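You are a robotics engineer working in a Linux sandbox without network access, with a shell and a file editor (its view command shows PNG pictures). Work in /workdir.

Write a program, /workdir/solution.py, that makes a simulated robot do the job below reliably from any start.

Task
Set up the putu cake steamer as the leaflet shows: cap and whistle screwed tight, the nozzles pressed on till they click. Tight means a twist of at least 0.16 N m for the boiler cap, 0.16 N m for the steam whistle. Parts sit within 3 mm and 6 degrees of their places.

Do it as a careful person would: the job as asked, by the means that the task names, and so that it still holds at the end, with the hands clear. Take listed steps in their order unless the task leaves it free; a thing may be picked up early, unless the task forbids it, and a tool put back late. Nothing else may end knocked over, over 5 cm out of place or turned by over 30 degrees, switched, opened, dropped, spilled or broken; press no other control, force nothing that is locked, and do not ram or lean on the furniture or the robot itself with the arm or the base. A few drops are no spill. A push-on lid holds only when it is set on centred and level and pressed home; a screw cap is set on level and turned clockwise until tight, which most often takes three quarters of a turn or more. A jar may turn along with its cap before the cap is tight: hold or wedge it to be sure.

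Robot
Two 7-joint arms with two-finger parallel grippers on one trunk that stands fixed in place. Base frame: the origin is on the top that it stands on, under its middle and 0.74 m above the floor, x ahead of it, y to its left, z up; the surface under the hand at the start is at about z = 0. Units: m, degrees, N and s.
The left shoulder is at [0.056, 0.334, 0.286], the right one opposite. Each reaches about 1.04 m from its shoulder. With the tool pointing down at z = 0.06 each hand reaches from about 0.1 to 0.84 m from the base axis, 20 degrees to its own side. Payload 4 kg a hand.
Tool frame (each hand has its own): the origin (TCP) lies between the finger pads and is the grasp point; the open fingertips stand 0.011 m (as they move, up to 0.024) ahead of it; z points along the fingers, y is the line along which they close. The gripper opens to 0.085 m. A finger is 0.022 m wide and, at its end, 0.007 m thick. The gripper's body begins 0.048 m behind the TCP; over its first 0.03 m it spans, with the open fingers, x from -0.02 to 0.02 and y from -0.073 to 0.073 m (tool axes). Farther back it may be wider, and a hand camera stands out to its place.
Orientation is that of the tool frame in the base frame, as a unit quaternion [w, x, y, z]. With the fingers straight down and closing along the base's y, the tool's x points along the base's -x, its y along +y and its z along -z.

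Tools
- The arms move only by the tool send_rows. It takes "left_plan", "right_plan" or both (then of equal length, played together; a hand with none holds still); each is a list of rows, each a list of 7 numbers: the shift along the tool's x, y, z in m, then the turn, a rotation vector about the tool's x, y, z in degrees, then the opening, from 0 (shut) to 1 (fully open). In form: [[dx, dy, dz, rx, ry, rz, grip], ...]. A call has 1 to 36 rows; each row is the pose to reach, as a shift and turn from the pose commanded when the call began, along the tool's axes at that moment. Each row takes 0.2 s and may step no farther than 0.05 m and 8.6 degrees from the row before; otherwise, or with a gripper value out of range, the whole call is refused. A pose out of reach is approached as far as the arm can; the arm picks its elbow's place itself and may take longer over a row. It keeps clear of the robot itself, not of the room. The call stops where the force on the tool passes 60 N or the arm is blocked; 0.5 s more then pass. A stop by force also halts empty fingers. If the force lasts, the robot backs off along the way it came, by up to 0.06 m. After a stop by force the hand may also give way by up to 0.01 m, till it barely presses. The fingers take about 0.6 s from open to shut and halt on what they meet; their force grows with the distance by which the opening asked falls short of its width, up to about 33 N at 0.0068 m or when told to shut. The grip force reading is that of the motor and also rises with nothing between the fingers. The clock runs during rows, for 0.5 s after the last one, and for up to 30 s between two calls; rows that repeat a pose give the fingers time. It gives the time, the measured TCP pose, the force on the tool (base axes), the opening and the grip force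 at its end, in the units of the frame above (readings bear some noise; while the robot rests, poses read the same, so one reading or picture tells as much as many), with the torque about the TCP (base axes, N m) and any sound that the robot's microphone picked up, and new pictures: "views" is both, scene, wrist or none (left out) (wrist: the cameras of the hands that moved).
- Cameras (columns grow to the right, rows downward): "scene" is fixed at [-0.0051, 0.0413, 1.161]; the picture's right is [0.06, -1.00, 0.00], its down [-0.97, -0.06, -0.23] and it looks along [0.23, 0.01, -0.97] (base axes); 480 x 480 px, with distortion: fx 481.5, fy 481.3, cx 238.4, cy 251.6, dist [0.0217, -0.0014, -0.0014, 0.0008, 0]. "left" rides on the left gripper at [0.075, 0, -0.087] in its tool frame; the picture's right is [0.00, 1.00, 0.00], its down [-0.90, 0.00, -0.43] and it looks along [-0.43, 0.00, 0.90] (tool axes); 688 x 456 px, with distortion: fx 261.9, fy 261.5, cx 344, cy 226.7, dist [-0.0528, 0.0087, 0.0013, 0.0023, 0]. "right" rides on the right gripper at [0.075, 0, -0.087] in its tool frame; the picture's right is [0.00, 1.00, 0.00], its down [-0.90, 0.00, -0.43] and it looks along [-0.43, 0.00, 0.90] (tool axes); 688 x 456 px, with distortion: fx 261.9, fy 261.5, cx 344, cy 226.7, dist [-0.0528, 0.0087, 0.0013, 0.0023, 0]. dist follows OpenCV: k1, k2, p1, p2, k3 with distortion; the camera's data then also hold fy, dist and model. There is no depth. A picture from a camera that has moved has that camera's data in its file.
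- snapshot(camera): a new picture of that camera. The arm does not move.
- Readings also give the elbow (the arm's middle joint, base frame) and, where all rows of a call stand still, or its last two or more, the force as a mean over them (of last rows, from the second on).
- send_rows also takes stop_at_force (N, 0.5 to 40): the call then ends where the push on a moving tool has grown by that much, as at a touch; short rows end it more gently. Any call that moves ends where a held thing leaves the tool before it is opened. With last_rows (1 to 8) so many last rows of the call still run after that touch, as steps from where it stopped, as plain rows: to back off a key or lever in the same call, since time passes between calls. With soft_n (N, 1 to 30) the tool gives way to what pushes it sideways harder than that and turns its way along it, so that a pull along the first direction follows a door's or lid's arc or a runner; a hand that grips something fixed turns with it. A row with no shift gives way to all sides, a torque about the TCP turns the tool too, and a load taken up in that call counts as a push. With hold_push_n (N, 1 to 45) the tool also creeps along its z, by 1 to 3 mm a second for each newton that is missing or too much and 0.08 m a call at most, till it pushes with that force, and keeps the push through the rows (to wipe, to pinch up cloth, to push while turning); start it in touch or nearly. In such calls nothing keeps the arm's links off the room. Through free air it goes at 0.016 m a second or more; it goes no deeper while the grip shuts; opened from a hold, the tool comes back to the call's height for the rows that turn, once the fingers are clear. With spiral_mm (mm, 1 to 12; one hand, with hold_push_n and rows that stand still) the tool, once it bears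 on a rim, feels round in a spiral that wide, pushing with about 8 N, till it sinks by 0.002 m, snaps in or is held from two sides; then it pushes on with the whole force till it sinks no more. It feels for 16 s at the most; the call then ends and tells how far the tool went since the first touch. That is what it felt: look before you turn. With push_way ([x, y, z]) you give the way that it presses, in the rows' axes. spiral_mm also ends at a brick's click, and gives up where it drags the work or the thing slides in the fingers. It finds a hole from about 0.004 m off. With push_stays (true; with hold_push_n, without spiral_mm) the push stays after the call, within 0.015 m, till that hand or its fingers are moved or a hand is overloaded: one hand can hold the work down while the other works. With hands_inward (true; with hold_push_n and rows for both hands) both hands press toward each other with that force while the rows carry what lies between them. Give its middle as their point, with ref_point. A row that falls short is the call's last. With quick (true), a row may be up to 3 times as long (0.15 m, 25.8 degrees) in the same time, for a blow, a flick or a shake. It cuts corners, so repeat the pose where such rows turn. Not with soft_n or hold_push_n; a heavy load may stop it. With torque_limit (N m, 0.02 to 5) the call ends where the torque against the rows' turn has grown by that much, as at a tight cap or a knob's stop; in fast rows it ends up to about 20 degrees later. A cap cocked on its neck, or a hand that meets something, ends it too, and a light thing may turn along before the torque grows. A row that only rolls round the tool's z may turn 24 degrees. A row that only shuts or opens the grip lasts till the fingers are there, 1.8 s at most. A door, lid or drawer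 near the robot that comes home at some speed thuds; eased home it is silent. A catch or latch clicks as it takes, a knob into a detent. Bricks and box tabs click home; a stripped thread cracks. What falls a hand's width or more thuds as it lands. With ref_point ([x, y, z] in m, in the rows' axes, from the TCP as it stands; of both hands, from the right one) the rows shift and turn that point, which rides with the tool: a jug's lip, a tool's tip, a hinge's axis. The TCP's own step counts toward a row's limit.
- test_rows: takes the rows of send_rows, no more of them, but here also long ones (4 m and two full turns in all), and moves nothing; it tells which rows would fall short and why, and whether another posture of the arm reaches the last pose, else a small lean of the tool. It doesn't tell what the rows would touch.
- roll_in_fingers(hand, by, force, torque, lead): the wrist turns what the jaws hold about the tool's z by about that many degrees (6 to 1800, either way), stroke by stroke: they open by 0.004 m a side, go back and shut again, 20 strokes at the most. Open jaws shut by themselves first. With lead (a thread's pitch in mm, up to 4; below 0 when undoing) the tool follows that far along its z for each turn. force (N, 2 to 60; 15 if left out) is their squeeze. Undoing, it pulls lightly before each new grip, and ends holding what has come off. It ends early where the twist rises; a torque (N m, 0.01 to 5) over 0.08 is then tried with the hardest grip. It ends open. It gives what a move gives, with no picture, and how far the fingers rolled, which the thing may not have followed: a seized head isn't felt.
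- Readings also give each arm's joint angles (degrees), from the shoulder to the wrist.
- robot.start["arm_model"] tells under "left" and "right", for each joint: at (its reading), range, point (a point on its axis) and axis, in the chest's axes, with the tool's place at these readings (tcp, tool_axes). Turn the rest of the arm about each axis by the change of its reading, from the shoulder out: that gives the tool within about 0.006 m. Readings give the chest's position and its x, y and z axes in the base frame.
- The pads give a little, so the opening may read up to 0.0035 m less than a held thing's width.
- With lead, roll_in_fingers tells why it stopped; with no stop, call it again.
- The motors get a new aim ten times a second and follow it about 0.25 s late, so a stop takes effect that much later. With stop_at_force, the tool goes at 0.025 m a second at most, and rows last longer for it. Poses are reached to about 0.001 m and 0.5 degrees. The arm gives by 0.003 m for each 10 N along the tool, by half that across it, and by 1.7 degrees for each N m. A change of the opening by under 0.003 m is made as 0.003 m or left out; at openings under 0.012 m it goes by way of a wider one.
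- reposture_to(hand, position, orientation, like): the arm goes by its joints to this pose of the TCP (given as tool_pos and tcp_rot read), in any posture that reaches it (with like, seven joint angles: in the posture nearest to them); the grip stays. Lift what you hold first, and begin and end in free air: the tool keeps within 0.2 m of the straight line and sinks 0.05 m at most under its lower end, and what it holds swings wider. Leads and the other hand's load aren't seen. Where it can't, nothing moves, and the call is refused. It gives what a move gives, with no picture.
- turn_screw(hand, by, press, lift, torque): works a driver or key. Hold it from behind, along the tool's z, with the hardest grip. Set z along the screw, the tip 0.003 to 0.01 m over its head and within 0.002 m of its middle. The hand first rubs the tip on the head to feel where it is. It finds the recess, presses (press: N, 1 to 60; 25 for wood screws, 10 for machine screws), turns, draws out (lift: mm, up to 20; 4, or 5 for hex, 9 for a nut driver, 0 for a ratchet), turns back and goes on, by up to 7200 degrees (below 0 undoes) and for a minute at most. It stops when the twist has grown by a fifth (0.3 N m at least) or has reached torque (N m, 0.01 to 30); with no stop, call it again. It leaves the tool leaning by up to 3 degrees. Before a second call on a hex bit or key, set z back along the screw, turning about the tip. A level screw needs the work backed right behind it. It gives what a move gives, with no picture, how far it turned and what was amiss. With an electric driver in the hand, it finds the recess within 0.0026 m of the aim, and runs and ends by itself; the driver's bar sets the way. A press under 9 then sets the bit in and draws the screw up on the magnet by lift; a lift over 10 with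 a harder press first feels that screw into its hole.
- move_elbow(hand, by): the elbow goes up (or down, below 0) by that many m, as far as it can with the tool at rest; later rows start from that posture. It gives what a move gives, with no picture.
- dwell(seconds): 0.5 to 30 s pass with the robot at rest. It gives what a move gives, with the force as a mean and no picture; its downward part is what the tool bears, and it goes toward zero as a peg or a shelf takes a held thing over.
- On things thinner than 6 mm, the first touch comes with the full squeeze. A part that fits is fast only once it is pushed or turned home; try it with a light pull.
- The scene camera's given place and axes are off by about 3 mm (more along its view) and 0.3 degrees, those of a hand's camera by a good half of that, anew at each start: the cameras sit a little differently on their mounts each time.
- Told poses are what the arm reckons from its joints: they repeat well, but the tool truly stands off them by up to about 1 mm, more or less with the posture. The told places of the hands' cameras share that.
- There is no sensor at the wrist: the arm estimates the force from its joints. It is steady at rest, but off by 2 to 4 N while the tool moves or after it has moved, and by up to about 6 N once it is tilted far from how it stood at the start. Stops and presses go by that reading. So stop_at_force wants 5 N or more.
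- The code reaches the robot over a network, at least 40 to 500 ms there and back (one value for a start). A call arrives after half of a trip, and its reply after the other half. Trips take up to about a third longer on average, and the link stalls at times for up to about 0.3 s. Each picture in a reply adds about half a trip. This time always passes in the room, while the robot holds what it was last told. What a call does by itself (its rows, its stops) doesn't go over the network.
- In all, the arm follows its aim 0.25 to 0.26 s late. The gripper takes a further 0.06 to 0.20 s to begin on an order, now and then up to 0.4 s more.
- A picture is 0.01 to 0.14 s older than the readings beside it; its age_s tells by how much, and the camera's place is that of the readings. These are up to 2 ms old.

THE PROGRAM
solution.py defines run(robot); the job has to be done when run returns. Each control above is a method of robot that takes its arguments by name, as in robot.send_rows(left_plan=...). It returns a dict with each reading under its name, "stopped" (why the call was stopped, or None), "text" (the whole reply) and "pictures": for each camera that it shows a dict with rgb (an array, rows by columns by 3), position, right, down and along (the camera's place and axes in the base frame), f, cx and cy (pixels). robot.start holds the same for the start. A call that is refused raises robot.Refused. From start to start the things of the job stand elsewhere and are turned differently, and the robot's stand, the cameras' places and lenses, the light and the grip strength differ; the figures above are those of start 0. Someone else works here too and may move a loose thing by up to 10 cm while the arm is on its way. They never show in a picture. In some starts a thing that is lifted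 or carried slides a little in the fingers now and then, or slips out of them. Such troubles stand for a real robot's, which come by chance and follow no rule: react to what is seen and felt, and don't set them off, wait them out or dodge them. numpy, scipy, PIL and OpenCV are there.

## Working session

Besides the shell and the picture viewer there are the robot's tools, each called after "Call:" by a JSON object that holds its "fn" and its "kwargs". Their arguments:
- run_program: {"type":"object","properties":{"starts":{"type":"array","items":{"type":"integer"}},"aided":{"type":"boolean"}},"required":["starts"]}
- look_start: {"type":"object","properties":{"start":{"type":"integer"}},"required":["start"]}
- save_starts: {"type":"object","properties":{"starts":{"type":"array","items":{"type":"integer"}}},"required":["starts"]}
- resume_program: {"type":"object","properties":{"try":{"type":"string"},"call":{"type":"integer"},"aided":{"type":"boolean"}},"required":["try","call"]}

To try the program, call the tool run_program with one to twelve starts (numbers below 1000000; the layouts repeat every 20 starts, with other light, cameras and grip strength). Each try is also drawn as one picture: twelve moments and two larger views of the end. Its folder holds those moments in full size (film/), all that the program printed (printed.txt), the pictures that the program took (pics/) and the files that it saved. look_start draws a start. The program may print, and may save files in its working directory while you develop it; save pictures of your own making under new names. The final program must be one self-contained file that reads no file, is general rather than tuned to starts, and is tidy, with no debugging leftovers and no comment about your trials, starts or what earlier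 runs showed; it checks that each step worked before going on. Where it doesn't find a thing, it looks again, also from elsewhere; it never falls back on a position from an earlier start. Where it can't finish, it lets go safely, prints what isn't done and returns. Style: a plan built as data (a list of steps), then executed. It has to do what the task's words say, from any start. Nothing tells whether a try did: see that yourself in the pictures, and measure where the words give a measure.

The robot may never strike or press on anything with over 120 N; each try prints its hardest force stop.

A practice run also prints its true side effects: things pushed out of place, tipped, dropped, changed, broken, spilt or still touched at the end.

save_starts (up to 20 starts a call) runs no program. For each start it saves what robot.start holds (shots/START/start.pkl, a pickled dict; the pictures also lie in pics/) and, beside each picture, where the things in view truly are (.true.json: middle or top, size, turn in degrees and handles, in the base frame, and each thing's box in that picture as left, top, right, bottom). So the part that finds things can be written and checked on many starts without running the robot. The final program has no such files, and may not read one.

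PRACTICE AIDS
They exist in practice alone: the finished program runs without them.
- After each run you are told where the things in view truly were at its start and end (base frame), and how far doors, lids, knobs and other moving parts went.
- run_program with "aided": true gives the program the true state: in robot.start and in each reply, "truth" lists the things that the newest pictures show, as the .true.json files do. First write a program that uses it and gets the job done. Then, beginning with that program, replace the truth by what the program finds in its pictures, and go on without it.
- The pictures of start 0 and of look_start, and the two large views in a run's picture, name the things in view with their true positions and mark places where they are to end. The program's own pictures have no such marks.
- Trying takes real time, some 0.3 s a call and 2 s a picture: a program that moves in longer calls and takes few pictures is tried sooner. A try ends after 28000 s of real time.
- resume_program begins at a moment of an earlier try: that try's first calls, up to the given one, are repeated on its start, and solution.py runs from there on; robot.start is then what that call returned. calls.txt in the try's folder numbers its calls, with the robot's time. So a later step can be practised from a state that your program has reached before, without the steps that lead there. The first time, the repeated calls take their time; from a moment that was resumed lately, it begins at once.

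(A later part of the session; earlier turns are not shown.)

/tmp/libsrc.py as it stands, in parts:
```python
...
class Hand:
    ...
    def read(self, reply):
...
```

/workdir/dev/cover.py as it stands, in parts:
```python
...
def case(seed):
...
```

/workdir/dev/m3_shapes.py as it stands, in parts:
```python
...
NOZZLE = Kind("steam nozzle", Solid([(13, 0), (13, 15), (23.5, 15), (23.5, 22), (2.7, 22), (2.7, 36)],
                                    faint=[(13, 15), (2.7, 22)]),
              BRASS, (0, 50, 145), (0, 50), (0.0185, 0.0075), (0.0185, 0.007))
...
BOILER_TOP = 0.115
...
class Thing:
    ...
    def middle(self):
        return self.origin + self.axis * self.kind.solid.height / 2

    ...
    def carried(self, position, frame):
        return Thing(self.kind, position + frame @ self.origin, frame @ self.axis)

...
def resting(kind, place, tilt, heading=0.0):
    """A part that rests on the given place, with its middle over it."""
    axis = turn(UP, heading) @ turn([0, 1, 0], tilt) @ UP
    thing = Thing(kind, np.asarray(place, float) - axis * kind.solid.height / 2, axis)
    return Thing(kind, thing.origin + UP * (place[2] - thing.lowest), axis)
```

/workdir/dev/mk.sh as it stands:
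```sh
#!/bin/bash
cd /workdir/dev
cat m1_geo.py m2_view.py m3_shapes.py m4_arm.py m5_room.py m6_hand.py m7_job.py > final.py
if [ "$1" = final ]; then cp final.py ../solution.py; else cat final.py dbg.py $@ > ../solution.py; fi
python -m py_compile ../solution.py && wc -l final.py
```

```bash
cd /workdir/dev && cat m6_hand.py; cat cover.py
```

```text
# ---------------------------------------------------------------- moving a hand

# Room wanted on a way through free air: around the arm, around the tool and under the tool;
# and by how much it may fall short of the room at the way's ends.
TRAVEL_MARGINS = (0.04, 0.04, 0.12, 0.002), (0.015, 0.02, 0.09, 0.004), (0.01, 0.01, 0.08, 0.008)
SAME_POSTURE = 0.08
REST_POSTURE = np.radians([0, -22, 0, 108, 0, 94, 150])


@dataclass
class Options:
    """Ways to go along one of several paths: the path's index, the posture at its free end, the cost."""
    which: np.ndarray
    postures: np.ndarray
    costs: np.ndarray


def travel_cost(a, b):
    farthest = np.abs(a - b).max(-1)
    return 0.4 * farthest + 0.6 * (farthest > SAME_POSTURE)


class Hand:
    """One arm with its gripper and camera; its moves are checked against the known room."""

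    def __init__(self, name, robot, room):
        self.name, self.robot, self.room = name, robot, room
        self.arm = Kinematics(robot.start["arm_model"][name], np.array(robot.start["chest position"]))
        self.other, self.mount = None, np.zeros(6)
        self.held = None                # the part in its fingers, in the tool frame
        self.grip_view = None           # the view of that part when the fingers had just shut on it
        self.unsure = False             # whether it may since have slid in the fingers
        self.post = None                # the balls that cover it while it has to stay at the work
        self.barred = []                # postures to which it found no way
        self.trail = []                 # postures that it has lately passed through
        self.heard = ""
        self.read(robot.start)
        self.opening = float(np.clip(self.gap / FULL_GAP, 0, 1))

    def read(self, reply):
        self.position = np.array(reply[self.name + "_tool_pos"])
        self.frame = from_quaternion(reply[self.name + "_tcp_rot"])
        self.commanded = self.position, self.frame
        self.posture = np.radians(reply[self.name + "_joint angles"])
        self.gap = reply[self.name + "_finger_gap"]
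        self.heard += str(reply.get("heard", ""))
        if self.held and "left the tool" in (reply.get("stopped") or ""):
            self.call("dwell", seconds=1.5)
        if self.held and self.gap < 0.008:
            thing, self.held = self.held.carried(self.position, self.frame), None
            raise Dropped(self, thing)
        return reply

    def call(self, control, **arguments):
        try:
            return self.read(getattr(self.robot, control)(**arguments))
        except self.robot.Refused as refusal:
            raise StepFailed(f"the {self.name} arm refused to move: {refusal}") from refusal

    def look(self):
        return View(self.robot.snapshot(camera=self.name)["pictures"][self.name], self.gap, self.mount)

    def play(self, rows, **options):
        plan = [[*map(float, row), self.opening] for row in rows]
        return self.call("send_rows", **{self.name + "_plan": plan}, views="none", **options)

    def move(self, position, frame=None, step=0.025, **options):
        """Moves the tool along a straight line; tells whether nothing stopped it."""
        start, axes = self.commanded
        frame = axes if frame is None else frame
        row = np.r_[(position - start) @ axes, Rotation.from_matrix(axes.T @ frame).as_rotvec(degrees=True)]
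        count = min(int(max(np.linalg.norm(row[:3]) / step, np.linalg.norm(row[3:5]) / 5, abs(row[5]) / 8)) + 1, 35)
        stopped = self.play(np.outer(np.r_[np.arange(1, count + 1) / count, 1], row), **options)["stopped"]
        if not stopped and self.is_at(position):
            self.commanded = position, frame
        return not stopped

    def is_at(self, position):
        return np.linalg.norm(self.position - position) < 0.0014

    def rise(self, by, **options):
        return self.move(self.commanded[0] + UP * by, **options)

    def line_up(self, position, frame):
        """Moves the tool through free air to a pose, and trims what is left of the error."""
        for _ in range(3):
            if not self.move(position, frame):
                raise StepFailed(f"the {self.name} hand was stopped")
            if self.is_at(position):
                return

    def withdraw(self, gap):
        """Opens the empty fingers and lifts them off whatever is under them."""
        self.set_gap(gap)
        self.rise(np.clip(self.room.top() + 0.05 - self.position[2], 0.02, 0.1))

    def push(self, direction, force, along=NOWHERE, **options):
        """Presses with a steady force, at rest or while the tool is drawn slowly along."""
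        shares = np.linspace(0, 1, 3 + int(np.linalg.norm(along) / 0.002))
        rows = np.outer(shares, np.r_[along @ self.frame, NOWHERE])
        self.play(rows, hold_push_n=force, push_way=(direction @ self.frame).tolist(), **options)

    def set_gap(self, gap):
        opening = float(np.clip(gap / FULL_GAP, 0, 1))
        if opening != self.opening:
            self.opening, commanded = opening, self.commanded
            self.play(np.zeros((1, 6)))
            self.commanded = commanded

    def let_go(self):
        gap, self.held, self.unsure = self.gap + GRIP_PLAY, None, False
        self.set_gap(gap)

    def tool_balls(self):
        """The balls, in the tool frame, that cover the gripper and what it holds."""
        if self.held is None:
            return hand_balls(self.gap)
        solid = self.held.kind.solid
        load = [[*(self.held.origin + self.held.axis * z), solid.radius] for z in np.linspace(0, solid.height, 4)]
        return np.vstack([hand_balls(self.gap), load])

    def balls(self, postures, tool_balls):
        """The centres of the arm's balls and of the given balls of the tool frame."""
        position, frame, _, _, arm = self.arm.forward(postures)
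        return arm, position[:, None] + tool_balls[:, :3] @ frame.transpose(0, 2, 1)

    def bulk(self, posture=None, gap=None):
        """The balls that cover this arm, as it stands or in another posture."""
        tool = self.tool_balls() if gap is None else hand_balls(gap)
        arm, hand = self.balls((self.posture if posture is None else posture)[None], tool)
        return np.c_[np.vstack([arm[0], hand[0]]), np.r_[ARM_BALLS[:, 3], tool[:, 3]]]

    def options(self, path, gap, without=()):
        """Postures from which the tool can go along paths; path lists their poses, the free end last.

        The pads need room to close, too, so that they catch nothing along with the part.
        """
        closing = np.vstack([hand_balls(max(gap - GRIP_PLAY * share, 0)) for share in (0.5, 1)])
        tool, bodies = np.vstack([hand_balls(gap), closing[closing[:, 3] < 0.004]]), self.room.bodies(without)
        pads = tool[:, 3] < 0.004
        other = self.other.bulk(REST_POSTURE) + [0, 0, 0, 0.04] if self.other.post is None else self.other.post
        robot = np.vstack([self.bulk()[:COLUMN_BALLS] + [0, 0, 0, 0.006], other])
        risk = np.zeros(len(path[0][0]))
        for positions, frames in path:
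            centres = positions[:, None] + tool[:, :3] @ frames.transpose(0, 2, 1)
            centres = centres + np.outer(pads, UP * 0.005)
            clear = np.min([body_distance(centres, bodies), ball_distance(centres, robot),
                            centres[..., 2] + 0.01 * pads], 0) - tool[:, 3]
            risk = np.maximum(risk, hazard(clear[:, pads].min(1), 0.001, 0.002)
                              + hazard(clear[:, ~pads].min(1), 0.002, 0.005))
        which = np.flatnonzero(np.isfinite(risk))
        if len(which) == 0:
            return Options(which, np.empty((0, 7)), np.empty(0))
        postures, index = self.arm.postures(path[0][0][which], path[0][1][which])
        which, strain = which[index], np.zeros(len(index))
        for positions, frames in path:
            if len(which):
                postures, good = self.arm.follow(postures, positions[which], frames[which])
                arm = self.arm.forward(postures)[4][:, COLUMN_BALLS:]
                clear = np.min([body_distance(arm, bodies), ball_distance(arm, other), arm[..., 2]], 0)
                clear -= ARM_BALLS[COLUMN_BALLS:, 3]
                strain = np.maximum(strain, hazard(clear.min(1), 0.008, 0.012) + self.arm.awkwardness(postures))
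                good &= np.isfinite(strain)
                postures, which, strain = postures[good], which[good], strain[good]
        across = np.maximum(-np.sign(self.arm.shoulder[1]) * path[0][0][which, 1], 0)
        return Options(which, postures, risk[which] + strain + (across / 0.2) ** 2)

    def spare(self, postures):
        """The room left in each posture: around the arm, around the tool, and under the tool."""
        balls = self.tool_balls()
        arm, tool = self.balls(postures, balls)
        column = np.c_[arm[0, :COLUMN_BALLS], ARM_BALLS[:COLUMN_BALLS, 3]]
        arm, radii = arm[:, COLUMN_BALLS:], ARM_BALLS[COLUMN_BALLS:, 3]
        other = self.other.bulk() + [0, 0, 0, 0.015]
        around_arm = np.minimum(self.room.distance(arm), ball_distance(arm, other)) - radii
        around_tool = np.minimum(self.room.distance(tool), ball_distance(tool, np.vstack([other, column])))
        return around_arm.min(1), (around_tool - balls[:, 3]).min(1), (tool[..., 2] - balls[:, 3]).min(1)

    def route(self, goal):
        """The postures to pass on a clear way to the goal, the roomier the better, or None."""
        attempts = [(margins, False) for margins in TRAVEL_MARGINS] + [(TRAVEL_MARGINS[-1], True)]
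        return next(filter(None, (self.route_with(goal, *attempt) for attempt in attempts)), None)

    def route_with(self, goal, margins, far_and_wide):
        ends = np.array([self.posture, goal])
        wanted = np.minimum(margins[:3], np.min(self.spare(ends), axis=1) - margins[3])
        position, frame = self.arm.forward(ends)[:2]
        nodes = list(ends)
        for rise in (0.04, 0.1, 0.18):
            raised, good = self.arm.follow(ends, position + UP * rise, frame, 8)
            nodes += list(raised[good])
        middle = ends.mean(0)
        for (lean, bend), heading in product(np.radians([(10, 100), (-5, 95)]),
                                             (middle[0], 0.6 * np.sign(self.arm.shoulder[1]))):
            wrists = [(0, np.pi - lean - bend, roll) for roll in (*ends[:, 6], middle[6])] + list(ends[:, 4:])
            nodes += [np.r_[heading, lean, 0, bend, wrist] for wrist in wrists]
        if far_and_wide:
            scatter = np.random.default_rng(0).normal(0, 0.3, (12, 3, 7)) + np.vstack([ends, REST_POSTURE])
            others = np.vstack([scatter.reshape(-1, 7), REST_POSTURE, *self.trail[-8:]])
            others = others[self.arm.in_range(others)]
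            nodes += list(others[(np.transpose(self.spare(others)) >= wanted).all(1)])

        def clear(a, b):
            way = np.linspace(a, b, int(np.abs(b - a)[:6].max() / 0.04 + abs(b - a)[6] / 0.15) + 3)
            return (np.min(self.spare(way), axis=1) >= wanted).all()

        reached, queue = set(), [(0.0, 0.0, [0])]
        while queue:
            _, cost, path = heapq.heappop(queue)
            if path[-1] in reached or (len(path) > 1 and not clear(nodes[path[-2]], nodes[path[-1]])):
                continue
            if path[-1] == 1:
                return [nodes[i] for i in path[1:]]
            reached.add(path[-1])
            for i, node in enumerate(nodes):
                longer = cost + 0.4 + np.abs(node - nodes[path[-1]]).max()
                heapq.heappush(queue, (longer + np.abs(goal - node).max(), longer, path + [i]))
        return None

    def crowds(self, posture):
        """Whether the arm would be close to the other one in this posture."""
        there = self.bulk(posture)
        return (ball_distance(there[:, :3], self.other.bulk()) - there[:, 3]).min() < 0.12

    def travel(self, goal):
        """Goes to a posture through free air; the other arm makes way where it has to."""
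        route = None if self.crowds(goal) else self.route(goal)
        if route is None:
            self.other.rest()
            route = self.route(goal)
        self.barred.append(goal)
        self.go_along(route)
        self.barred.pop()

    def go_along(self, route):
        if route is None:
            raise StepFailed(f"the {self.name} arm has no clear way")
        for posture in route:
            self.trail.append(self.posture)
            self.swing_to(posture)

    def swing_to(self, posture, halvings=3):
        """Goes to a posture by the joints, in halves where the tool would stray too far for one call."""
        positions, frames = self.arm.forward(np.linspace(self.posture, posture, 12))[:2]
        strays = np.linalg.norm(positions - np.linspace(positions[0], positions[-1], 12), axis=1).max() > 0.15
        sinks = positions[:, 2].min() < positions[[0, -1], 2].min() - 0.035
        if not (halvings and (strays or sinks)):
            try:
                reply = self.read(self.robot.reposture_to(
                    hand=self.name, position=positions[-1].tolist(), orientation=to_quaternion(frames[-1]),
                    like=np.degrees(posture).tolist()))
            except self.robot.Refused as refusal:
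                if not halvings:
                    raise StepFailed(f"the {self.name} arm refused to move: {refusal}") from refusal
            else:
                if reply["stopped"] or np.linalg.norm(self.position - positions[-1]) > 0.01:
                    raise StepFailed(f"the {self.name} arm was stopped on its way")
                self.commanded = positions[-1], frames[-1]
                return
        for goal in ((self.posture + posture) / 2, posture):
            self.swing_to(goal, halvings - 1)

    def rest(self, may_wait=True):
        """Folds the arm up over its own column, out of the other arm's way, once that has left the place."""
        posture = np.r_[REST_POSTURE[:6], np.clip(self.posture[6], -REST_POSTURE[6], REST_POSTURE[6])]
        if self.post is None and np.abs(posture - self.posture).max() > 0.2:
            if may_wait and self.crowds(posture):
                self.other.rest(may_wait=False)
            self.go_along(self.route(posture))


def hazard(clearance, least, fade):
    """The cost of passing something so closely."""
    return np.where(clearance > least, 4 * np.exp((least - np.maximum(clearance, least)) / fade), np.inf)


"""Offline: drop one part at random in a surveyed room, and follow the planner with perfect execution."""
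from rv import *
import sys
lean=lambda f: round(float(np.degrees(np.arctan2(f[2,0],-f[2,2]))))
RUNS={int(r.split('start')[1])%20:r for r in sorted(p.split('/')[-1] for p in glob.glob('/workdir/runs/02[2-7]_start*'))}
STATES=[(CAP,0),(CAP,180),(WHISTLE,97),(WHISTLE,97),(NOZZLE,0),(NOZZLE,50),(NOZZLE,50),(NOZZLE,145),(NOZZLE,145),(DISC,0),(DISC,0),(DISC,180),(GREEN_TUBE,90),(YELLOW_TUBE,90),(YELLOW_TUBE,0)]
def case(seed):
    rng=np.random.default_rng(seed); k=int(rng.choice(list(RUNS))); job=job_of(lv(RUNS[k],6),k); room=job.room
    kind,tilt=STATES[rng.integers(len(STATES))]
    steps=[s for s in PLAN if s.kind is kind]; step=steps[rng.integers(len(steps))]
    for s in PLAN[:PLAN.index(step)+1]:
        own=[t for t in room.loose if t.kind is s.kind]
        if own: src=own[rng.integers(len(own))]; room.loose.remove(src)
        else: src=Thing(kind,np.array([0.25,-0.3,0]),UP)
        if s is not step: room.stacks[s.socket].append((s.kind,s.home))
    goal=job.expected(step,0).origin
    for _ in range(1000):
        u=0 if rng.random()<0.4 else rng.random()
        p=(src.origin*(1-u)+goal*u+rng.normal(0,0.03 if tilt==0 else 0.06,3))*[1,1,0]
        p[2]=room.floor(p); thing=resting(kind,p,tilt,rng.uniform(0,360))
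        pts=np.vstack([thing.outline(thing.middle+d) for d in (UP,-UP,LEVEL[0],LEVEL[1])])
        cols=np.vstack([h.bulk()[:3] for h in job.hands])
        if p[0]<0.0 or room.distance(pts+UP*0.001).min()<0 or (np.linalg.norm(pts[:,None,:2]-cols[None,:,:2],axis=2).min()<0.047): continue
        if any(room.floor(q)!=p[2] for q in pts[::7]): continue
        break
    room.loose.append(thing)
    return job,step,thing,k
def simulate(seed):
    job,step,thing,k=case(seed); room=job.room; out=[]; t0=time.process_time(); ok=False
    head=f"{seed} L{k} {thing.kind.name[-6:]} t{thing.tilt:.0f} at {np.round(thing.middle,3).tolist()}"
    keep=[t for t in room.loose if t.kind is step.kind and t is not thing]
    job.seek=lambda kind:[t for t in room.loose if t.kind is kind and t not in keep]
    for n in range(8):
        w=job.way_to_get(job.hands,step)
        if w is None: out.append('NONE'); break
        h=w.hand; set_q(h.other,np.degrees(REST_POSTURE)); h.gap=w.gap
        r1=h.route(w.posture); h.posture=w.posture; h.frame=w.frame
        if w.shift is not None:
            out.append(f'DRAW({w.cost:.0f})'+('' if r1 else '!R1')); w.thing.origin=w.thing.origin+w.shift; continue
        room.loose.remove(w.thing); h.held=held_pose(w.thing,w.position,w.frame); h.gap=grip_width(w.thing)
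        p=way_to_put(h,step) if w.thing.kind is step.kind else way_aside(h,step,job.seek(step.kind))
        if p is None: out.append('NOPUT'); break
        r2=h.route(p.posture); h.posture=p.posture; h.frame=p.frame; held=h.held; h.held=None
        out.append(f"{'' if held.kind is step.kind else 'ASIDE'}{h.name[0]}{w.cost:.0f}/{lean(w.frame)}>{lean(p.frame)}"+('S' if p.to_shelf else '')+('' if r1 else '!R1')+('' if r2 else '!R2'))
        h.posture=h.arm.follow(p.posture[None],p.position[None]+UP*LIFT,p.frame[None],8)[0][0]
        if not p.to_shelf: ok=True; break
        room.loose.append(held.carried(p.position,p.frame))
    print('ok  ' if ok and '!' not in ''.join(out) else 'FAIL',head,f'{time.process_time()-t0:.0f}s',' '.join(out),flush=True)
if __name__=='__main__':
    for s in (range(int(sys.argv[1]),int(sys.argv[2])) if sys.argv[1]!='-' else map(int,sys.argv[2:])): simulate(s)
```

```bash
cd /workdir/dev && cat m3_shapes.py m4_arm.py
```

```text
# ---------------------------------------------------------------- the things of the job

class Solid:
    """A solid of revolution about its z axis, given by its profile of (radius, height) in mm."""

    def __init__(self, profile, bore=0.0, marks=(), faint=()):
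        self.profile, self.bore = np.array(profile) / 1000, bore / 1000
        self.height, self.radius = self.profile[-1, 1], self.profile[:, 0].max()
        rings = [r for r in profile if r not in faint] + list(marks)
        self.rings = np.array(rings + ([(bore, 0), (bore, profile[-1][1])] if bore else [])) / 1000
        self.drums = []
        for (r0, z0), (r1, z1) in zip(self.profile, self.profile[1:]):
            if z1 > z0 and self.drums and self.drums[-1][0] == max(r0, r1):
                self.drums[-1][2] = z1
            elif z1 > z0:
                self.drums.append([max(r0, r1), z0, z1])

    def radius_at(self, z):
        heights = self.profile[:, 1] + 1e-7 * np.arange(len(self.profile))
        return np.interp(z, heights, self.profile[:, 0], left=0, right=0)

    def distance(self, points):
        r, z = np.hypot(points[..., 0], points[..., 1]), points[..., 2]
        return np.min([outside(r - radius, np.maximum(low - z, z - high)) for radius, low, high in self.drums], 0)

    def blocks(self, points, eye):
        """Which points the solid hides from the eye."""
        steps = np.geomspace(0.001, 0.09, 22)[:, None]
        along = points[:, None] + unit(eye - points)[:, None] * steps
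        r, z = np.hypot(along[..., 0], along[..., 1]), along[..., 2]
        solid = np.minimum(self.radius_at(z - 2e-4), self.radius_at(z + 2e-4))
        return ((r < solid - 1e-4) & (r > self.bore * 1.01 - 1e-9)).any(1)

    def edges(self, eye):
        """Points and tangents of the rims and outlines that the eye sees."""
        points, tangents = [], []
        for r, z in self.rings:
            a = np.linspace(0, 2 * np.pi, int(10 + r * 2000), endpoint=False)
            points.append(np.c_[r * np.cos(a), r * np.sin(a), np.full_like(a, z)])
            tangents.append(np.c_[-np.sin(a), np.cos(a), 0 * a])
        for (r0, z0), (r1, z1) in zip(self.profile, self.profile[1:]):
            if r0 == r1 and np.hypot(*eye[:2]) > 1.2 * r0:
                z = np.linspace(z0, z1, int((z1 - z0) / 0.0025) + 3)[1:-1]
                for side in (-1, 1):
                    a = np.arctan2(eye[1], eye[0]) + side * np.arccos(r0 / np.hypot(*eye[:2]))
                    points.append(np.c_[r0 * np.cos(a) + 0 * z, r0 * np.sin(a) + 0 * z, z])
                    tangents.append(np.tile(UP, (len(z), 1)))
        points, tangents = np.vstack(points), np.vstack(tangents)
        shown = ~self.blocks(points, eye)
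        return points[shown], tangents[shown]

    def skin(self, eye):
        """Points spread evenly over the outer faces that are turned to the eye."""
        outline = np.vstack([[self.bore, 0], self.profile, [self.bore, self.height]])
        sides = np.diff(outline, axis=0)
        run = np.r_[0, np.cumsum(np.linalg.norm(sides, axis=1) * (outline[1:, 0] + outline[:-1, 0]) + 1e-9)]
        at, a = (np.arange(400) + 0.5) / 400 * run[-1], np.arange(400) * 2.39996
        r, z = np.interp(at, run, outline[:, 0]), np.interp(at, run, outline[:, 1])
        dr, dz = unit(sides)[np.searchsorted(run, at) - 1].T
        points, normals = np.c_[r * np.cos(a), r * np.sin(a), z], np.c_[dz * np.cos(a), dz * np.sin(a), -dr]
        points = points[(unit(eye - points) * normals).sum(1) > 0.45]
        return points[~self.blocks(points, eye)]


class Box:
    """A box between two corners."""

    def __init__(self, low, high):
        self.middle, self.half = np.add(low, high) / 2, np.subtract(high, low) / 2

    def distance(self, points):
        return outside(*np.moveaxis(np.abs(points - self.middle) - self.half, -1, 0))


def outside(*overshoots):
    """The signed distance from a shape, given how far a point overshoots each of its square bounds."""
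    return np.sqrt(sum(np.maximum(o, 0) ** 2 for o in overshoots)) + np.minimum(np.max(overshoots, 0), 0)


def rectangle(half_x, half_y, z, corner):
    """The straight sides of a level rectangle with rounded corners."""
    x, y = half_x - corner, half_y - corner
    sides = [[(-x, s * half_y, z), (x, s * half_y, z)] for s in (-1, 1)]
    return np.array(sides + [[(s * half_x, -y, z), (s * half_x, y, z)] for s in (-1, 1)])


@dataclass(eq=False)
class Kind:
    """A kind of part: how it looks, how it can come to rest, and where the fingers take it."""
    name: str
    solid: Solid
    hues: tuple         # bounds of its hue (0 is yellow, 90 red); none for bare steel
    rests: tuple        # tilts of its axis in which it is looked for; it is laid out in the first
    perches: tuple      # tilts in which it can be put down for a new grip
    grip: tuple         # height on its axis, and how far the fingertips reach beyond that
    lying_grip: tuple

    @property
    def any_tilt(self):
        """All tilts that can be told apart from afar, where a plain drum looks alike from both ends."""
        return sorted({*self.rests, *np.arange(0, 181 if self in (WHISTLE, NOZZLE) else 91, 22.5)})


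BRASS = (-12, 24)
TUBE = Solid([(21, 0), (21, 75)], bore=16)
CAP = Kind("boiler cap", Solid([(20, 0), (21.5, 1.5), (21.5, 14.5), (19.5, 16.5)], faint=[(20, 0)]),
           (40, 110), (0,), (0, 90), (0.008, 0.004), (0.008, 0.008))
WHISTLE = Kind("steam whistle", Solid([(14, 0), (14, 17), (7.5, 20), (7.5, 67), (4.5, 70)],
                                      marks=[(7.5, 37.3), (7.5, 40.5)]),
               BRASS, (97, 0), (97, 0), (0.009, 0.005), (0.036, 0.007))
NOZZLE = Kind("steam nozzle", Solid([(13, 0), (13, 15), (23.5, 15), (23.5, 22), (2.7, 22), (2.7, 36)],
                                    faint=[(13, 15), (2.7, 22)]),
              BRASS, (0, 50, 145), (0, 50), (0.0185, 0.0075), (0.0185, 0.007))
DISC = Kind("sieve disc", Solid([(15, 0), (15, 9), (13.8, 10.5), (13, 11)], bore=3.7, faint=[(15, 9), (13, 11)]),
            (), (0,), (0, 90), (0.0045, 0.003), (0.0055, 0.006))
GREEN_TUBE = Kind("green tube", TUBE, (-45, -3), (0, 90), (0, 90), (0.055, 0.014), (0.05, 0.009))
YELLOW_TUBE = Kind("yellow tube", TUBE, (0, 27), (0, 90), (0, 90), (0.055, 0.014), (0.05, 0.009))

BOILER_TOP = 0.115
BOILER_BOXES = [Box((-0.128, -0.085, 0), (0.128, 0.085, BOILER_TOP)), Box((-0.12, -0.095, 0), (0.12, 0.095, 0.02))]
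BOILER_RIM = Outline(rectangle(0.127, 0.084, 0.112, 0.008), 0.012)
NECK = Solid([(16, 0), (16, 18.5), (14, 20)], faint=[(16, 0)])
STUD = Solid([(11, 0), (11, 4), (4.8, 4), (4.8, 13.6), (3.9, 14.5)], faint=[(4.8, 4), (4.8, 13.6)])
STUB = Solid([(4.8, 0), (4.8, 10.2), (3.1, 11.7)], faint=[(4.8, 10.2)])
# What stands on the boiler's top, and where in the boiler's own axes.
SOCKETS = {"neck": (NECK, (-0.075, 0.045)), "stud": (STUD, (0.075, 0.045)),
           "stub 1": (STUB, (-0.093, -0.042)), "stub 2": (STUB, (-0.031, -0.042)),
           "stub 3": (STUB, (0.031, -0.042)), "stub 4": (STUB, (0.093, -0.042))}

TRAY_FLOOR, TRAY_HALF = 0.004, np.array([0.135, 0.15])
TRAY_RIM = Outline(np.vstack([rectangle(*TRAY_HALF - inset, 0.013, 0.02) for inset in (0.0005, 0.005)]), 0.02)
TRAY_WALLS = [Box((*(s * TRAY_HALF - 0.007 * (s > 0)), 0), (*(e * TRAY_HALF + 0.007 * (e < 0)), 0.018))
              for s, e in np.array([[(-1, -1), (-1, 1)], [(1, -1), (1, 1)], [(-1, -1), (1, -1)], [(-1, 1), (1, 1)]])]
LEAFLET_SLOPE = turn([0, 1, 0], 26.8)
LEAFLET_BOARD = Box((0, -0.21, 0), (0.15, 0.21, 0.297))
LEAFLET_RIM = Outline(np.array([[(0, -0.21, 0), (0, 0.21, 0)]] + [[(0, y, 0), (0, y, 0.29)] for y in (-0.21, 0.21)]),
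                      0.024)


@dataclass(eq=False)
class Thing:
    """A part with the middle of its base and its axis, in the base frame or in a tool's."""
    kind: Kind
    origin: np.ndarray
    axis: np.ndarray

    @property
    def middle(self):
        return self.origin + self.axis * self.kind.solid.height / 2

    @property
    def tilt(self):
        return angle_between(self.axis, UP)

    @property
    def stands(self):
        return not 25 < self.tilt < 160

    @property
    def grip(self):
        return self.kind.grip if self.stands else self.kind.lying_grip

    @property
    def body(self):
        return self.kind.solid, self.origin, turn_between(UP, self.axis)

    @property
    def lowest(self):
        r, z = self.kind.solid.profile.T
        return self.origin[2] + np.min(z * self.axis[2] - r * np.hypot(*self.axis[:2]))

    def nudged(self, values):
        """The thing shifted by the first three values and turned about its middle by the others."""
        axis = turn(values[3:], 1) @ self.axis
        return Thing(self.kind, self.middle + values[:3] - axis * self.kind.solid.height / 2, axis)

    def turned_over(self):
        return Thing(self.kind, self.origin + self.axis * self.kind.solid.height, -self.axis)

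    def overlaps(self, other):
        return np.linalg.norm(self.middle - other.middle) < self.kind.solid.radius + other.kind.solid.radius - 0.004

    def outline(self, eye):
        """The points of its edges that the eye sees."""
        solid, origin, frame = self.body
        return origin + solid.edges((eye - origin) @ frame)[0] @ frame.T

    def skin(self, eye):
        solid, origin, frame = self.body
        return origin + solid.skin((eye - origin) @ frame) @ frame.T

    def carried(self, position, frame):
        return Thing(self.kind, position + frame @ self.origin, frame @ self.axis)

    def seen_from(self, position, frame):
        return Thing(self.kind, (self.origin - position) @ frame, self.axis @ frame)


def resting(kind, place, tilt, heading=0.0):
    """A part that rests on the given place, with its middle over it."""
    axis = turn(UP, heading) @ turn([0, 1, 0], tilt) @ UP
    thing = Thing(kind, np.asarray(place, float) - axis * kind.solid.height / 2, axis)
    return Thing(kind, thing.origin + UP * (place[2] - thing.lowest), axis)


# ---------------------------------------------------------------- the arms' kinematics and bulk

# Balls that cover the upright arm: (joints before it, height over the shoulder, sideways, radius).
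ARM_BALLS = np.array(
    [(0, z, 0, 0.05) for z in (-0.26, -0.21, -0.16)]
    + [(1, -0.09, 0, 0.055), (1, 0, -0.03, 0.055), (1, 0, 0.03, 0.055)]
    + [(2, z, 0, 0.06) for z in (0.08, 0.14, 0.2)] + [(3, z, 0, 0.06) for z in (0.27, 0.34)]
    + [(3, 0.42, -0.03, 0.055), (3, 0.42, 0.03, 0.055)]
    + [(4, z, 0, 0.052) for z in (0.5, 0.56, 0.62)] + [(5, 0.68, 0, 0.048)]
    + [(5, 0.735, -0.02, 0.045), (5, 0.735, 0.02, 0.045), (6, 0.79, 0, 0.046), (6, 0.84, 0, 0.042)])
COLUMN_BALLS = 6
ELBOW_SWINGS = (0, -20, 20, -42, 42)


def hand_balls(gap):
    """Balls (x, y, z, radius) in the tool frame that cover the gripper and its cameras."""
    tip, balls = fingertip(gap), []
    for side in (-1, 1):
        pad = side * (gap / 2 + 0.0035)
        balls += [(x, pad, tip - back, 0.0036) for x in (-0.0075, 0, 0.0075)
                  for back in (0.0036, 0.011, 0.019)]
        balls += [(x, pad + side * 0.006, tip - back, 0.009) for x in (-0.004, 0.004)
                  for back in (0.026, 0.036)]
        knuckle = np.array([pad + side * 0.014, tip - 0.048])
        for y, z in np.linspace(knuckle, [side * (0.05 + 0.06 * gap), -0.085], 3):
            balls += [(x, y, z, 0.014) for x in (-0.007, 0.007)]
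    balls += [(0, y, -0.068, 0.021) for y in (-0.02, 0, 0.02)]
    balls += [(0, 0, -0.105, 0.042), (0, 0, -0.14, 0.044), (0, 0, -0.175, 0.042)]
    balls += [(0.08, 0, -0.098, 0.028), (0.055, 0, -0.115, 0.022)]
    balls += [(0.055, y, -0.158, 0.028) for y in (-0.028, 0, 0.028)]
    return np.array(balls)


def axis_turns(axis, radians):
    k = np.cross(np.eye(3), axis)
    return np.eye(3) + np.sin(radians)[:, None, None] * k + (1 - np.cos(radians))[:, None, None] * (k @ k)


class Kinematics:
    """A 7-joint arm; joint angles are in radians, in arrays with one posture to a row."""

    def __init__(self, model, chest):
        self.points = np.array(model["point"]) + chest
        self.axes = unit(np.array(model["axis"]))
        self.tcp, self.tool = np.array(model["tcp"]) + chest, np.array(model["tool_axes"]).T
        self.limits = np.radians(model["range"]).T
        upright = self.forward(-np.radians([model["at"]]))
        self.tcp, self.tool, self.points, self.axes = (a[0] for a in upright[:4])
        self.shoulder = np.array([*self.points[0, :2], self.points[1, 2]])
        self.sense = np.sign(self.axes[:, 1] + self.axes[:, 2])
        self.upper, self.fore = np.diff(self.points[[1, 3, 5], 2])
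        self.wrist_to_tcp = self.tcp[2] - self.points[5, 2]

    def forward(self, q):
        """TCP, tool axes, the joints' points and axes, and the centres of the arm's balls."""
        frame, shift = np.tile(np.eye(3), (len(q), 1, 1)), np.zeros((len(q), 3))
        frames, shifts = [frame], [shift]
        for point, axis, angle in zip(self.points, self.axes, q.T):
            step = axis_turns(axis, angle)
            shift = shift + np.einsum("nij,nj->ni", frame, point - step @ point)
            frame = frame @ step
            frames.append(frame)
            shifts.append(shift)
        frames, shifts = np.stack(frames, 1), np.stack(shifts, 1)
        link = ARM_BALLS[:, 0].astype(int)
        rest = np.array([*self.points[0, :2], self.points[1, 2]]) + ARM_BALLS[:, [0, 2, 1]] * [0, 1, 1]
        return (frame @ self.tcp + shift, frame @ self.tool,
                np.einsum("nkij,kj->nki", frames[:, :7], self.points) + shifts[:, :7],
                np.einsum("nkij,kj->nki", frames[:, :7], self.axes),
                np.einsum("nkij,kj->nki", frames[:, link], rest) + shifts[:, link])

    def follow(self, q, position, frame, rounds=4):
        """The postures nearest to q that reach the poses, and which of them do so within range."""
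        q = q.copy()
        for _ in range(rounds):
            at, axes, points, joint_axes, _ = self.forward(q)
            miss = np.hstack([position - at, Rotation.from_matrix(frame @ axes.transpose(0, 2, 1)).as_rotvec()])
            jac = np.concatenate([np.cross(joint_axes, at[:, None] - points), joint_axes], 2)
            step = (jac @ np.linalg.solve(jac.transpose(0, 2, 1) @ jac + 1e-5 * np.eye(6), miss[..., None]))[..., 0]
            q += step / np.maximum(1, np.abs(step).max(1, keepdims=True) / 0.3)
        return q, (np.linalg.norm(miss[:, :3], axis=1) < 0.002) & self.in_range(q)

    def in_range(self, q):
        spare = np.radians([6, 6, 6, 2.5, 6, 4, 6])
        within = ((q > self.limits[0] + spare) & (q < self.limits[1] - spare)).all(1)
        return within & (q[:, 3] > 0.35) & (np.abs(q[:, 5]) > 0.3)

    def awkwardness(self, q):
        """A cost that grows as the elbow swings out and as joints near the ends of their ranges."""
        to_end = np.minimum(q - self.limits[0], self.limits[1] - q)
        return 0.6 * q[:, 2] ** 2 + 3 * np.exp(-to_end / np.radians([8, 8, 8, 3, 8, 4, 8])).sum(1)

    def postures(self, positions, frames):
        """Elbow-up postures that reach the poses, and the index of the pose that each one reaches."""
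        which = np.repeat(np.arange(len(positions)), len(ELBOW_SWINGS))
        reach = positions[which] - frames[which, :, 2] * self.wrist_to_tcp - self.shoulder
        bend = np.clip(((reach ** 2).sum(1) - self.upper ** 2 - self.fore ** 2) / (2 * self.upper * self.fore), -1, 1)
        q4, q3 = np.arccos(bend), np.tile(np.radians(ELBOW_SWINGS), len(positions))
        ahead, aside = self.fore * np.sin(q4) * np.cos(q3), self.fore * np.sin(q4) * np.sin(q3)
        out = np.sqrt(np.maximum((reach[:, :2] ** 2).sum(1) - aside ** 2, 1e-6))
        q2 = np.arctan2(out, reach[:, 2]) - np.arctan2(ahead, self.upper + self.fore * bend)
        q1 = np.arctan2(reach[:, 1], reach[:, 0]) - np.arctan2(aside, out)
        forearm = Rotation.from_euler("ZYZ", np.c_[q1, q2, q3]).as_matrix() @ axis_turns([0, 1, 0], q4)
        w = forearm.transpose(0, 2, 1) @ frames[which] @ self.tool.T
        q5, q6 = np.arctan2(w[:, 1, 2], w[:, 0, 2]), np.arccos(np.clip(w[:, 2, 2], -1, 1))
        q7 = np.arctan2(w[:, 2, 1], -w[:, 2, 0])
        q = np.vstack([np.c_[q1, q2, q3, q4, q5, q6, q7], np.c_[q1, q2, q3, q4, q5 + np.pi, -q6, q7 + np.pi]])
        q, which = wrap(q * self.sense), np.tile(which, 2)
        near = (np.abs(q[:, 4]) < np.radians(110)) & self.in_range(q * 0.98)
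        if not near.any():
            return q[near], which[near]
        q, good = self.follow(q[near], positions[which[near]], frames[which[near]], 3)
        return q[good], which[near][good]


def ball_distance(points, balls):
    flat = points.reshape(-1, 3)
    return (spatial.distance.cdist(flat, balls[:, :3]) - balls[:, 3]).min(1).reshape(points.shape[:-1])
```

```bash
cd /workdir/dev && export OMP_NUM_THREADS=1 && cp m7_job.py bak/m7_job.c9.py && cat > t_case.py <<'E'
from cover import *
for s in map(int,sys.argv[1:]):
    job,step,thing,k=case(s); room=job.room
    print(s,k,step,'tilt',round(thing.tilt),'mid',np.round(thing.middle,3),'in boiler',np.round((thing.middle-room.boiler[0])@room.boiler[1],3),'boiler',np.round(room.boiler[0],3),round(np.degrees(np.arctan2(room.boiler[1][1,0],room.boiler[1][0,0]))),'axis',np.round(thing.axis,2))
E
python t_case.py 27 43 52 73 99 135 160 161 143 165 179; cat rv.py; cat m1_geo.py
```

```text
27 2 sieve disc on the stub 1 tilt 0 mid [0.327 0.046 0.121] in boiler [-0.059 -0.045  0.121] boiler [ 0.372 -0.012 -0.   ] -89 axis [0. 0. 1.]
43 14 sieve disc on the stub 2 tilt 0 mid [ 0.272 -0.021  0.121] in boiler [ 0.005 -0.065  0.121] boiler [ 0.337 -0.015 -0.   ] -89 axis [0. 0. 1.]
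52 0 sieve disc on the stub 2 tilt 0 mid [ 0.277 -0.105  0.006] in boiler [-0.144  0.006  0.006] boiler [ 0.269  0.039 -0.001] 96 axis [0. 0. 1.]
73 17 steam nozzle on the stub 4 tilt 145 mid [0.221 0.117 0.021] in boiler [-0.17  -0.06   0.021] boiler [ 0.282 -0.053  0.   ] -90 axis [ 0.32 -0.48 -0.82]
99 0 steam nozzle on the stub 4 tilt 145 mid [0.405 0.148 0.017] in boiler [ 0.095 -0.146  0.018] boiler [ 0.269  0.039 -0.001] 96 axis [-0.56  0.12 -0.82]
135 13 steam nozzle on the stub 4 tilt 145 mid [0.089 0.475 0.017] in boiler [-0.388 -0.287  0.017] boiler [0.375 0.087 0.   ] -90 axis [-0.12 -0.56 -0.82]
160 3 steam nozzle on the stub 2 tilt 145 mid [0.297 0.193 0.021] in boiler [-0.199 -0.059  0.021] boiler [ 0.338 -0.011 -0.   ] -95 axis [-0.5   0.28 -0.82]
161 0 steam nozzle on the stub 3 tilt 145 mid [0.353 0.252 0.021] in boiler [ 0.203 -0.105  0.022] boiler [ 0.269  0.039 -0.001] 96 axis [-0.41 -0.4  -0.82]
143 19 steam nozzle on the stub 3 tilt 50 mid [0.124 0.378 0.022] in boiler [-0.395 -0.222  0.021] boiler [ 0.342 -0.019  0.   ] -91 axis [-0.02 -0.77  0.64]
165 9 steam nozzle on the stub 4 tilt 50 mid [0.083 0.207 0.022] in boiler [ 0.146 -0.131  0.021] boiler [0.24 0.09 0.  ] -175 axis [0.74 0.21 0.64]
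179 0 yellow tube on the stub 2 tilt 90 mid [ 0.381 -0.328  0.025] in boiler [-0.377 -0.075  0.026] boiler [ 0.269  0.039 -0.001] 96 axis [-0.8 -0.6  0. ]
"""Rebuild the state of a run at a saved view."""
from lib import lib
globals().update(lib('final'))
import pickle,numpy as np,cv2,glob,time
from tools import *
np.set_printoptions(precision=3,suppress=True,linewidth=200)
KN={k.name:k for k in (CAP,WHISTLE,NOZZLE,DISC,GREEN_TUBE,YELLOW_TUBE)}
def rd(run): return glob.glob(f'/workdir/runs/{run:03d}_start*')[0] if isinstance(run,int) else glob.glob(f'/workdir/runs/{run}*')[0]
def lv(run,n): return pickle.load(open(f'{rd(run)}/v{n:03d}.pkl','rb'))
def th(t): return Thing(KN[t[0]],t[1],t[2])
def room_of(d,room=None):
    room=room or Room(); room.boiler=d['boiler']; room.trays=d['trays']; room.loose=[th(t) for t in d['loose']]
    room.stacks={s:[(KN[k],z) for k,z in v] for s,v in d['stacks'].items()}; room.leaflet=(LEAFLET_BOARD,*d['leaflet'])
    room.walls={'left':wall_body(LEVEL[1],d['walls']['left']),'back':wall_body(LEVEL[0],d['walls']['back'])}
    return room
def view_of(d,mount=None): return View(d['pic'],d['gap'],d['mount'] if mount is None else mount)
class R:
    def __init__(s,k): s.start=start(k%20)
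def job_of(d,k=0):
    job=Job(R(k)); room_of(d,job.room)
    for h in job.hands: set_q(h,np.degrees(REST_POSTURE))
    return job
def set_q(h,q):
    h.posture=np.radians(q); h.position,h.frame=(a[0] for a in h.arm.forward(h.posture[None])[:2])
def draw(v,bodies,centre,half=45,scale=5,hidden=None):
    c=v.project(np.array(centre)); M=np.array([[scale,0,(half-c[0])*scale],[0,scale,(half-c[1])*scale]])
    im=cv2.warpAffine(v.rgb,M,(2*half*scale,)*2,flags=cv2.INTER_CUBIC); im=np.clip(im,0,255).astype(np.uint8)
    for sh,o,f in bodies:
        p,t=visible_edges(v,sh,o,f,hidden)
        if len(p):
            for q in v.project(o+p@f.T): cv2.circle(im,tuple(np.round((q-c+half)*scale).astype(int).tolist()),1,(255,0,255),-1)
    return im
"""Sets up the putu cake steamer in the order of its leaflet.

The job is a list of steps (PLAN). Every part is a solid of revolution: it is found in the hand
cameras' pictures, fitted by its edges, taken, watched in the fingers, put in its place by feel and
then checked. All lengths are in metres and all angles in degrees unless named otherwise.
"""
import heapq
from contextlib import contextmanager, suppress
from dataclasses import dataclass, replace
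from itertools import islice, product

import cv2
import numpy as np
from scipy import ndimage, spatial
from scipy.spatial.transform import Rotation

HANDS = ("left", "right")
UP = np.array([0.0, 0.0, 1.0])
FINGERS_DOWN = np.diag([-1.0, 1.0, -1.0])


class StepFailed(Exception):
    """An action did not have the result that it should have."""


class Hopeless(StepFailed):
    """Trying again would not help."""


class Dropped(StepFailed):
    """A part has left the fingers."""

    def __init__(self, hand, thing):
        super().__init__(f"the {thing.kind.name} slipped out of the fingers")
        self.hand, self.thing = hand, thing


# ---------------------------------------------------------------- geometry

def unit(v):
    return v / np.maximum(np.linalg.norm(v, axis=-1, keepdims=True), 1e-12)


def turn(axis, degrees):
    return Rotation.from_rotvec(np.asarray(axis, float) * degrees, degrees=True).as_matrix()


def turn_between(a, b):
    """The shortest turn that takes direction a to direction b."""
    normal = np.cross(a, b)
    if np.linalg.norm(normal) < 1e-9:
        normal = square_to(a)[0]
    return turn(unit(normal), angle_between(a, b))


def angle_between(a, b):
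    return float(np.degrees(np.arccos(np.clip(np.dot(unit(a), unit(b)), -1, 1))))


def square_to(axis):
    """Two unit vectors square to the axis and to each other."""
    first = unit(np.cross(axis, [1.0, 0, 0] if abs(axis[0]) < 0.8 else [0, 1.0, 0]))
    return first, np.cross(axis, first)


def tool_frame(yaw, lean=0.0):
    """The tool's axes, fingers down; a positive lean lifts the side that carries the camera."""
    angles = np.stack(np.broadcast_arrays(yaw, lean), -1)
    return Rotation.from_euler("ZY", angles, degrees=True).as_matrix() @ FINGERS_DOWN


def yaw_of(frame):
    return float(np.degrees(np.arctan2(-frame[0, 1], frame[1, 1])))


def from_quaternion(q):
    return Rotation.from_quat([*q[1:], q[0]]).as_matrix()


def to_quaternion(frame):
    x, y, z, w = Rotation.from_matrix(frame).as_quat()
    return [float(w), float(x), float(y), float(z)]


def wrap(radians):
    return (radians + np.pi) % (2 * np.pi) - np.pi
```

```bash
cd /workdir/runs && for d in 02[0-6]_start*; do n=$(grep -c "slipped" $d/printed.txt); u=$(grep -c UNSURE $d/log.txt 2>/dev/null); f=$(grep -c "trying again" $d/printed.txt); echo -n "$d:$n/$u/$f  "; done; echo; grep -h "slipped\|trying again" 02[2-6]_start*/printed.txt | sed 's/stub [0-9]/stub/' | sort | uniq -c; cat ../dev/dbg.py
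```

```text
020_start1:0/0/0  021_start1:0/0/0  021_start5:0/0/0  022_start2:0/0/1  022_start3:1/0/11  022_start4:0/0/0  022_start5:0/0/8  022_start6:0/0/0  022_start7:1/0/7  023_start10:0/0/0  023_start11:0/0/0  023_start12:0/0/0  023_start13:0/0/0  023_start14:0/0/0  023_start9:0/0/0  024_start1:0/0/1  024_start11:0/0/0  024_start14:0/0/0  024_start3:0/4/2  024_start5:3/0/21  024_start7:0/4/0  025_start10:0/0/0  025_start12:0/2/0  025_start13:0/0/0  025_start5:1/8/0  025_start8:0/6/0  025_start9:0/0/0  026_start15:0/4/0  026_start16:0/0/0  026_start17:0/0/1  026_start18:0/0/3  026_start19:0/0/1  026_start20:0/2/1  
     28 no hand can take the steam nozzle; trying again
      1 something is in the way of the steam nozzle; trying again
      8 the boiler was not where it had been; trying again
      1 the fingers missed the boiler cap; trying again
      1 the fingers missed the sieve disc; trying again
      3 the fingers missed the steam nozzle; trying again
      8 the right arm has no clear way; trying again
      1 the right arm refused to move: it found no way there; nothing moved; trying again
      1 the sieve disc slipped out of the fingers; looking for it
      3 the steam nozzle on the stub did not go home; trying again
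      4 the steam nozzle slipped out of the fingers; looking for it
      3 the steam whistle on the stud did not get tight; trying again
      1 the steam whistle slipped out of the fingers; looking for it


# ======== debugging wrapper
import pickle as _pk, time as _tm, traceback as _tb
_run = run
_log = open('log.txt', 'w', buffering=1)
_st = {'t': 0.0, 'n': 0, 'calls': 0, 'truth': None}
def L(*a):
    print(f"{_st['t']:6.1f} #{_st['calls']}", *[np.round(x, 4).tolist() if isinstance(x, (np.ndarray, np.floating, float)) else x for x in a], file=_log)
_print = print
class _Spy:
    def __init__(s, r): s.r = r; s.start = r.start; s.Refused = r.Refused
    def __getattr__(s, name):
        f = getattr(s.r, name)
        def g(**kw):
            try: rep = f(**kw)
            except s.r.Refused as e:
                L('REFUSED', name, str(e)[:200]); raise
            _st['t'] = rep.get('time', _st['t']); _st['calls'] += 1
            if rep.get('truth'): _st['truth'] = rep['truth']
            if name != 'snapshot':
                h = kw.get('hand') or ('left' if 'left_plan' in kw else 'right')
                o = {k: v for k, v in kw.items() if k in ('stop_at_force', 'hold_push_n', 'spiral_mm', 'by')}
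                ex = {k: v for k, v in rep.items() if not k.startswith(('left', 'right', 'chest', 'truth', 'text', 'pict', 'time', 'arm_')) and v}
                L('   ', name[:4], h[0], o or '', rep[h + '_tool_pos'], 'F', rep[h + '_wrist_force'], 'g', rep[h + '_finger_gap'], 'q', [round(v) for v in rep[h + '_joint angles']], str(ex).replace('stopped in row ', '').replace('; the commanded pose is now the measured one', '').replace('the force on the tool changed by as much as was asked', 'touch')[:300] if ex else '')
            else:
                _st['n'] += 1; _st['pic'] = rep['pictures'][kw['camera']]
            return rep
        return g
def _wrap(owner, name, show):
    f = getattr(owner, name) if isinstance(owner, type) else owner[name]
    def g(*a, **k):
        t0 = _tm.process_time()
        try: r = f(*a, **k)
        except StepFailed as e:
            L('FAIL', name, e); raise
        show(r, a, _tm.process_time() - t0)
        return r
    setattr(owner, name, g) if isinstance(owner, type) else owner.__setitem__(name, g)
def _th(t): return f"{t.kind.name} o={np.round(t.origin * 1000, 1).tolist()} a={np.round(t.axis, 3).tolist()}"
def _true(name, near):
    T = [t for t in _st['truth'] or [] if name.split()[0 if 'tube' in name else -1] in t['name'] and (name != 'boiler' or 'cap' not in t['name'])]
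    if not T: return ''
    t = min(T, key=lambda t: np.linalg.norm(np.array(t['centre'])[:2] - near[:2]))
    return f"TRUE err={np.round((near - t['centre']) * 1000, 1).tolist()} tilt={t['tilt']} yaw={t['yaw']}"
def _way(r, a, dt):
    if len(a) == 4 and a[3] == [] and a[3] is not _st.get('fg') and _st.get('fg') is not None and len(a[1]) == 1: return
    if r is None: L('no way', round(dt, 1)); return
    L('way', r.hand.name, 'cost', round(float(r.cost), 1), 'yaw', round(yaw_of(r.frame)), 'lean', round(float(np.degrees(np.arctan2(r.frame[2, 0], -r.frame[2, 2])))), r.position, 'shelf' if r.to_shelf else '', _th(r.thing) if r.thing else '', _true(r.thing.kind.name, r.thing.middle) if r.thing else '', f'cpu {dt:.1f}')
for _n in ('way_to_take', 'way_to_put', 'way_to_turn', 'way_to_pin', 'way_to_draw'): _wrap(globals(), _n, _way)
def _look(r, a, dt):
    h = a[0]; rm = h.room
    ser = lambda t: (t.kind.name, t.origin, t.axis)
    _pk.dump({'pic': _st['pic'], 'gap': h.gap, 'mount': h.mount, 'hand': h.name, 'truth': _st['truth'], 'held': h.held and ser(h.held), 'boiler': rm.boiler, 'trays': rm.trays,
              'loose': [ser(t) for t in rm.loose], 'stacks': {s: [(k.name, z) for k, z in v] for s, v in rm.stacks.items()}, 'leaflet': rm.leaflet[1:], 'walls': {k: w[0].middle[0] - 0.5 for k, w in rm.walls.items()}}, open(f"v{_st['n']:03d}.pkl", 'wb'))
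    L('look', _st['n'], h.name)
_wrap(Hand, 'look', _look)
_wrap(Job, '__init__', lambda r, a, dt: _st.update(fg=a[0].failed_grips, job=a[0]))
_wrap(Job, 'survey', lambda r, a, dt: L('survey', f'cpu {dt:.1f}', len(a[0].room.loose), 'things', [np.round(h.mount * [1000, 1000, 1000, 1, 1, 1], 2).tolist() for h in a[0].hands]))
_wrap(Job, 'take', lambda r, a, dt: L('took', a[0].holder and _th(a[0].holder.held)))
_wrap(Job, 'aim', lambda r, a, dt: L('aim offset', a[0].socket_offset * 1000, 'UNSURE' if a[1].unsure else '', _true(a[1].held.kind.name, a[1].held.carried(a[1].position, a[1].frame).middle)))
_wrap(Job, 'check', lambda r, a, dt: L('check ok', (r.middle - a[0].expected(a[2], a[3]).middle) * 1000, round(r.tilt, 1), _true(r.kind.name, r.middle)))
_wrap(Job, 'carry_out', lambda r, a, dt: L('DONE', a[1]))
for _n in ('put', 'tighten', 'seek'): _wrap(Job, _n, lambda r, a, dt: None)
_wrap(Job, 'find', lambda r, a, dt: L('FIND', a[1].name, r and (_th(a[0].room.loose[-1]), round(a[0].room.loose[-1].tilt), _true(a[1].name, a[0].room.loose[-1].middle)), f'cpu {dt:.0f}'))
_wrap(Job, 'confirm', lambda r, a, dt: L('confirm', r, len(a[2]), 'refuted', [np.round(t.middle, 3).tolist() for t in a[3]]))
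_wrap(Job, 'draw', lambda r, a, dt: L('DRAW', a[1].shift))
_wrap(Job, 'look_over', lambda r, a, dt: L('looked over'))
_wrap(globals(), 'fit_boiler', lambda r, a, dt: len(a[0]) < 3 and L('boiler', r[0][0] * 1000, round(yaw_of(r[0][1]), 2), 'sup', round(r[1].support, 2), r[1].count, _true('boiler', r[0][0] + UP * 0.068)))
_ex = examine
def examine(*a, **k):
    r = _ex(*a, **k)
    if k.get('expected'): L('  examine', a[1].kind.name, np.round(r[0].middle[:2], 3), round(float(r[1]), 2), _true(r[0].kind.name, r[0].middle))
    return r
def run(robot):
    try: _run(_Spy(robot))
    except Exception:
        L(_tb.format_exc()); _print('CRASH', _tb.format_exc()[-300:])
```

```bash
cd /workdir/dev && export OMP_NUM_THREADS=1 && sed -i 's/BRASS, (0, 50, 145), (0, 50), (0.0185/BRASS, (0, 50, 145), (0, 50, 78), (0.0185/' m3_shapes.py && ./mk.sh && python - <<'E'
import re
s=open('cover.py').read()
s=s.replace("        room.loose.append(held.carried(p.position,p.frame))\n","""        t=held.carried(p.position,p.frame)
        if t.kind is NOZZLE and 60<t.tilt<90: t=resting(NOZZLE,[*t.middle[:2],BOILER_TOP],50,np.degrees(np.arctan2(t.axis[1],t.axis[0])))
        room.loose.append(t)
""")
open('cover.py','w').write(s)
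E
(python cover.py - 73 99 135 143 & python cover.py - 160 161 179 165; wait)
```

```text
2034 final.py
ok   160 L3 nozzle t145 at [0.297, 0.193, 0.021] 11s l18/-1>67S r4/24>-26
ok   73 L17 nozzle t145 at [0.221, 0.117, 0.021] 14s DRAW(29) r18/17>-51S r4/32>-18
ok   161 L0 nozzle t145 at [0.353, 0.252, 0.021] 3s l15/16>-51S l5/0>-50
ok   99 L0 nozzle t145 at [0.405, 0.148, 0.017] 13s l20/17>-51S l5/-16>-66
FAIL 135 L13 nozzle t145 at [0.089, 0.475, 0.017] 23s DRAW(120) DRAW(118) DRAW(115) DRAW(113) DRAW(110) DRAW(107) DRAW(105) DRAW(103)
FAIL 143 L19 nozzle t50 at [0.124, 0.378, 0.022] 2s NONE
FAIL 179 L0 w tube t90 at [0.381, -0.328, 0.025] 67s r12/0>0S DRAW(21) r13/-8>-8S DRAW(21) r13/-8>-8S DRAW(21) r13/-8>-8S DRAW(21)
FAIL 165 L9 nozzle t50 at [0.083, 0.207, 0.022] 13s l18/48>20S!R1!R2 l4/-24>26
```

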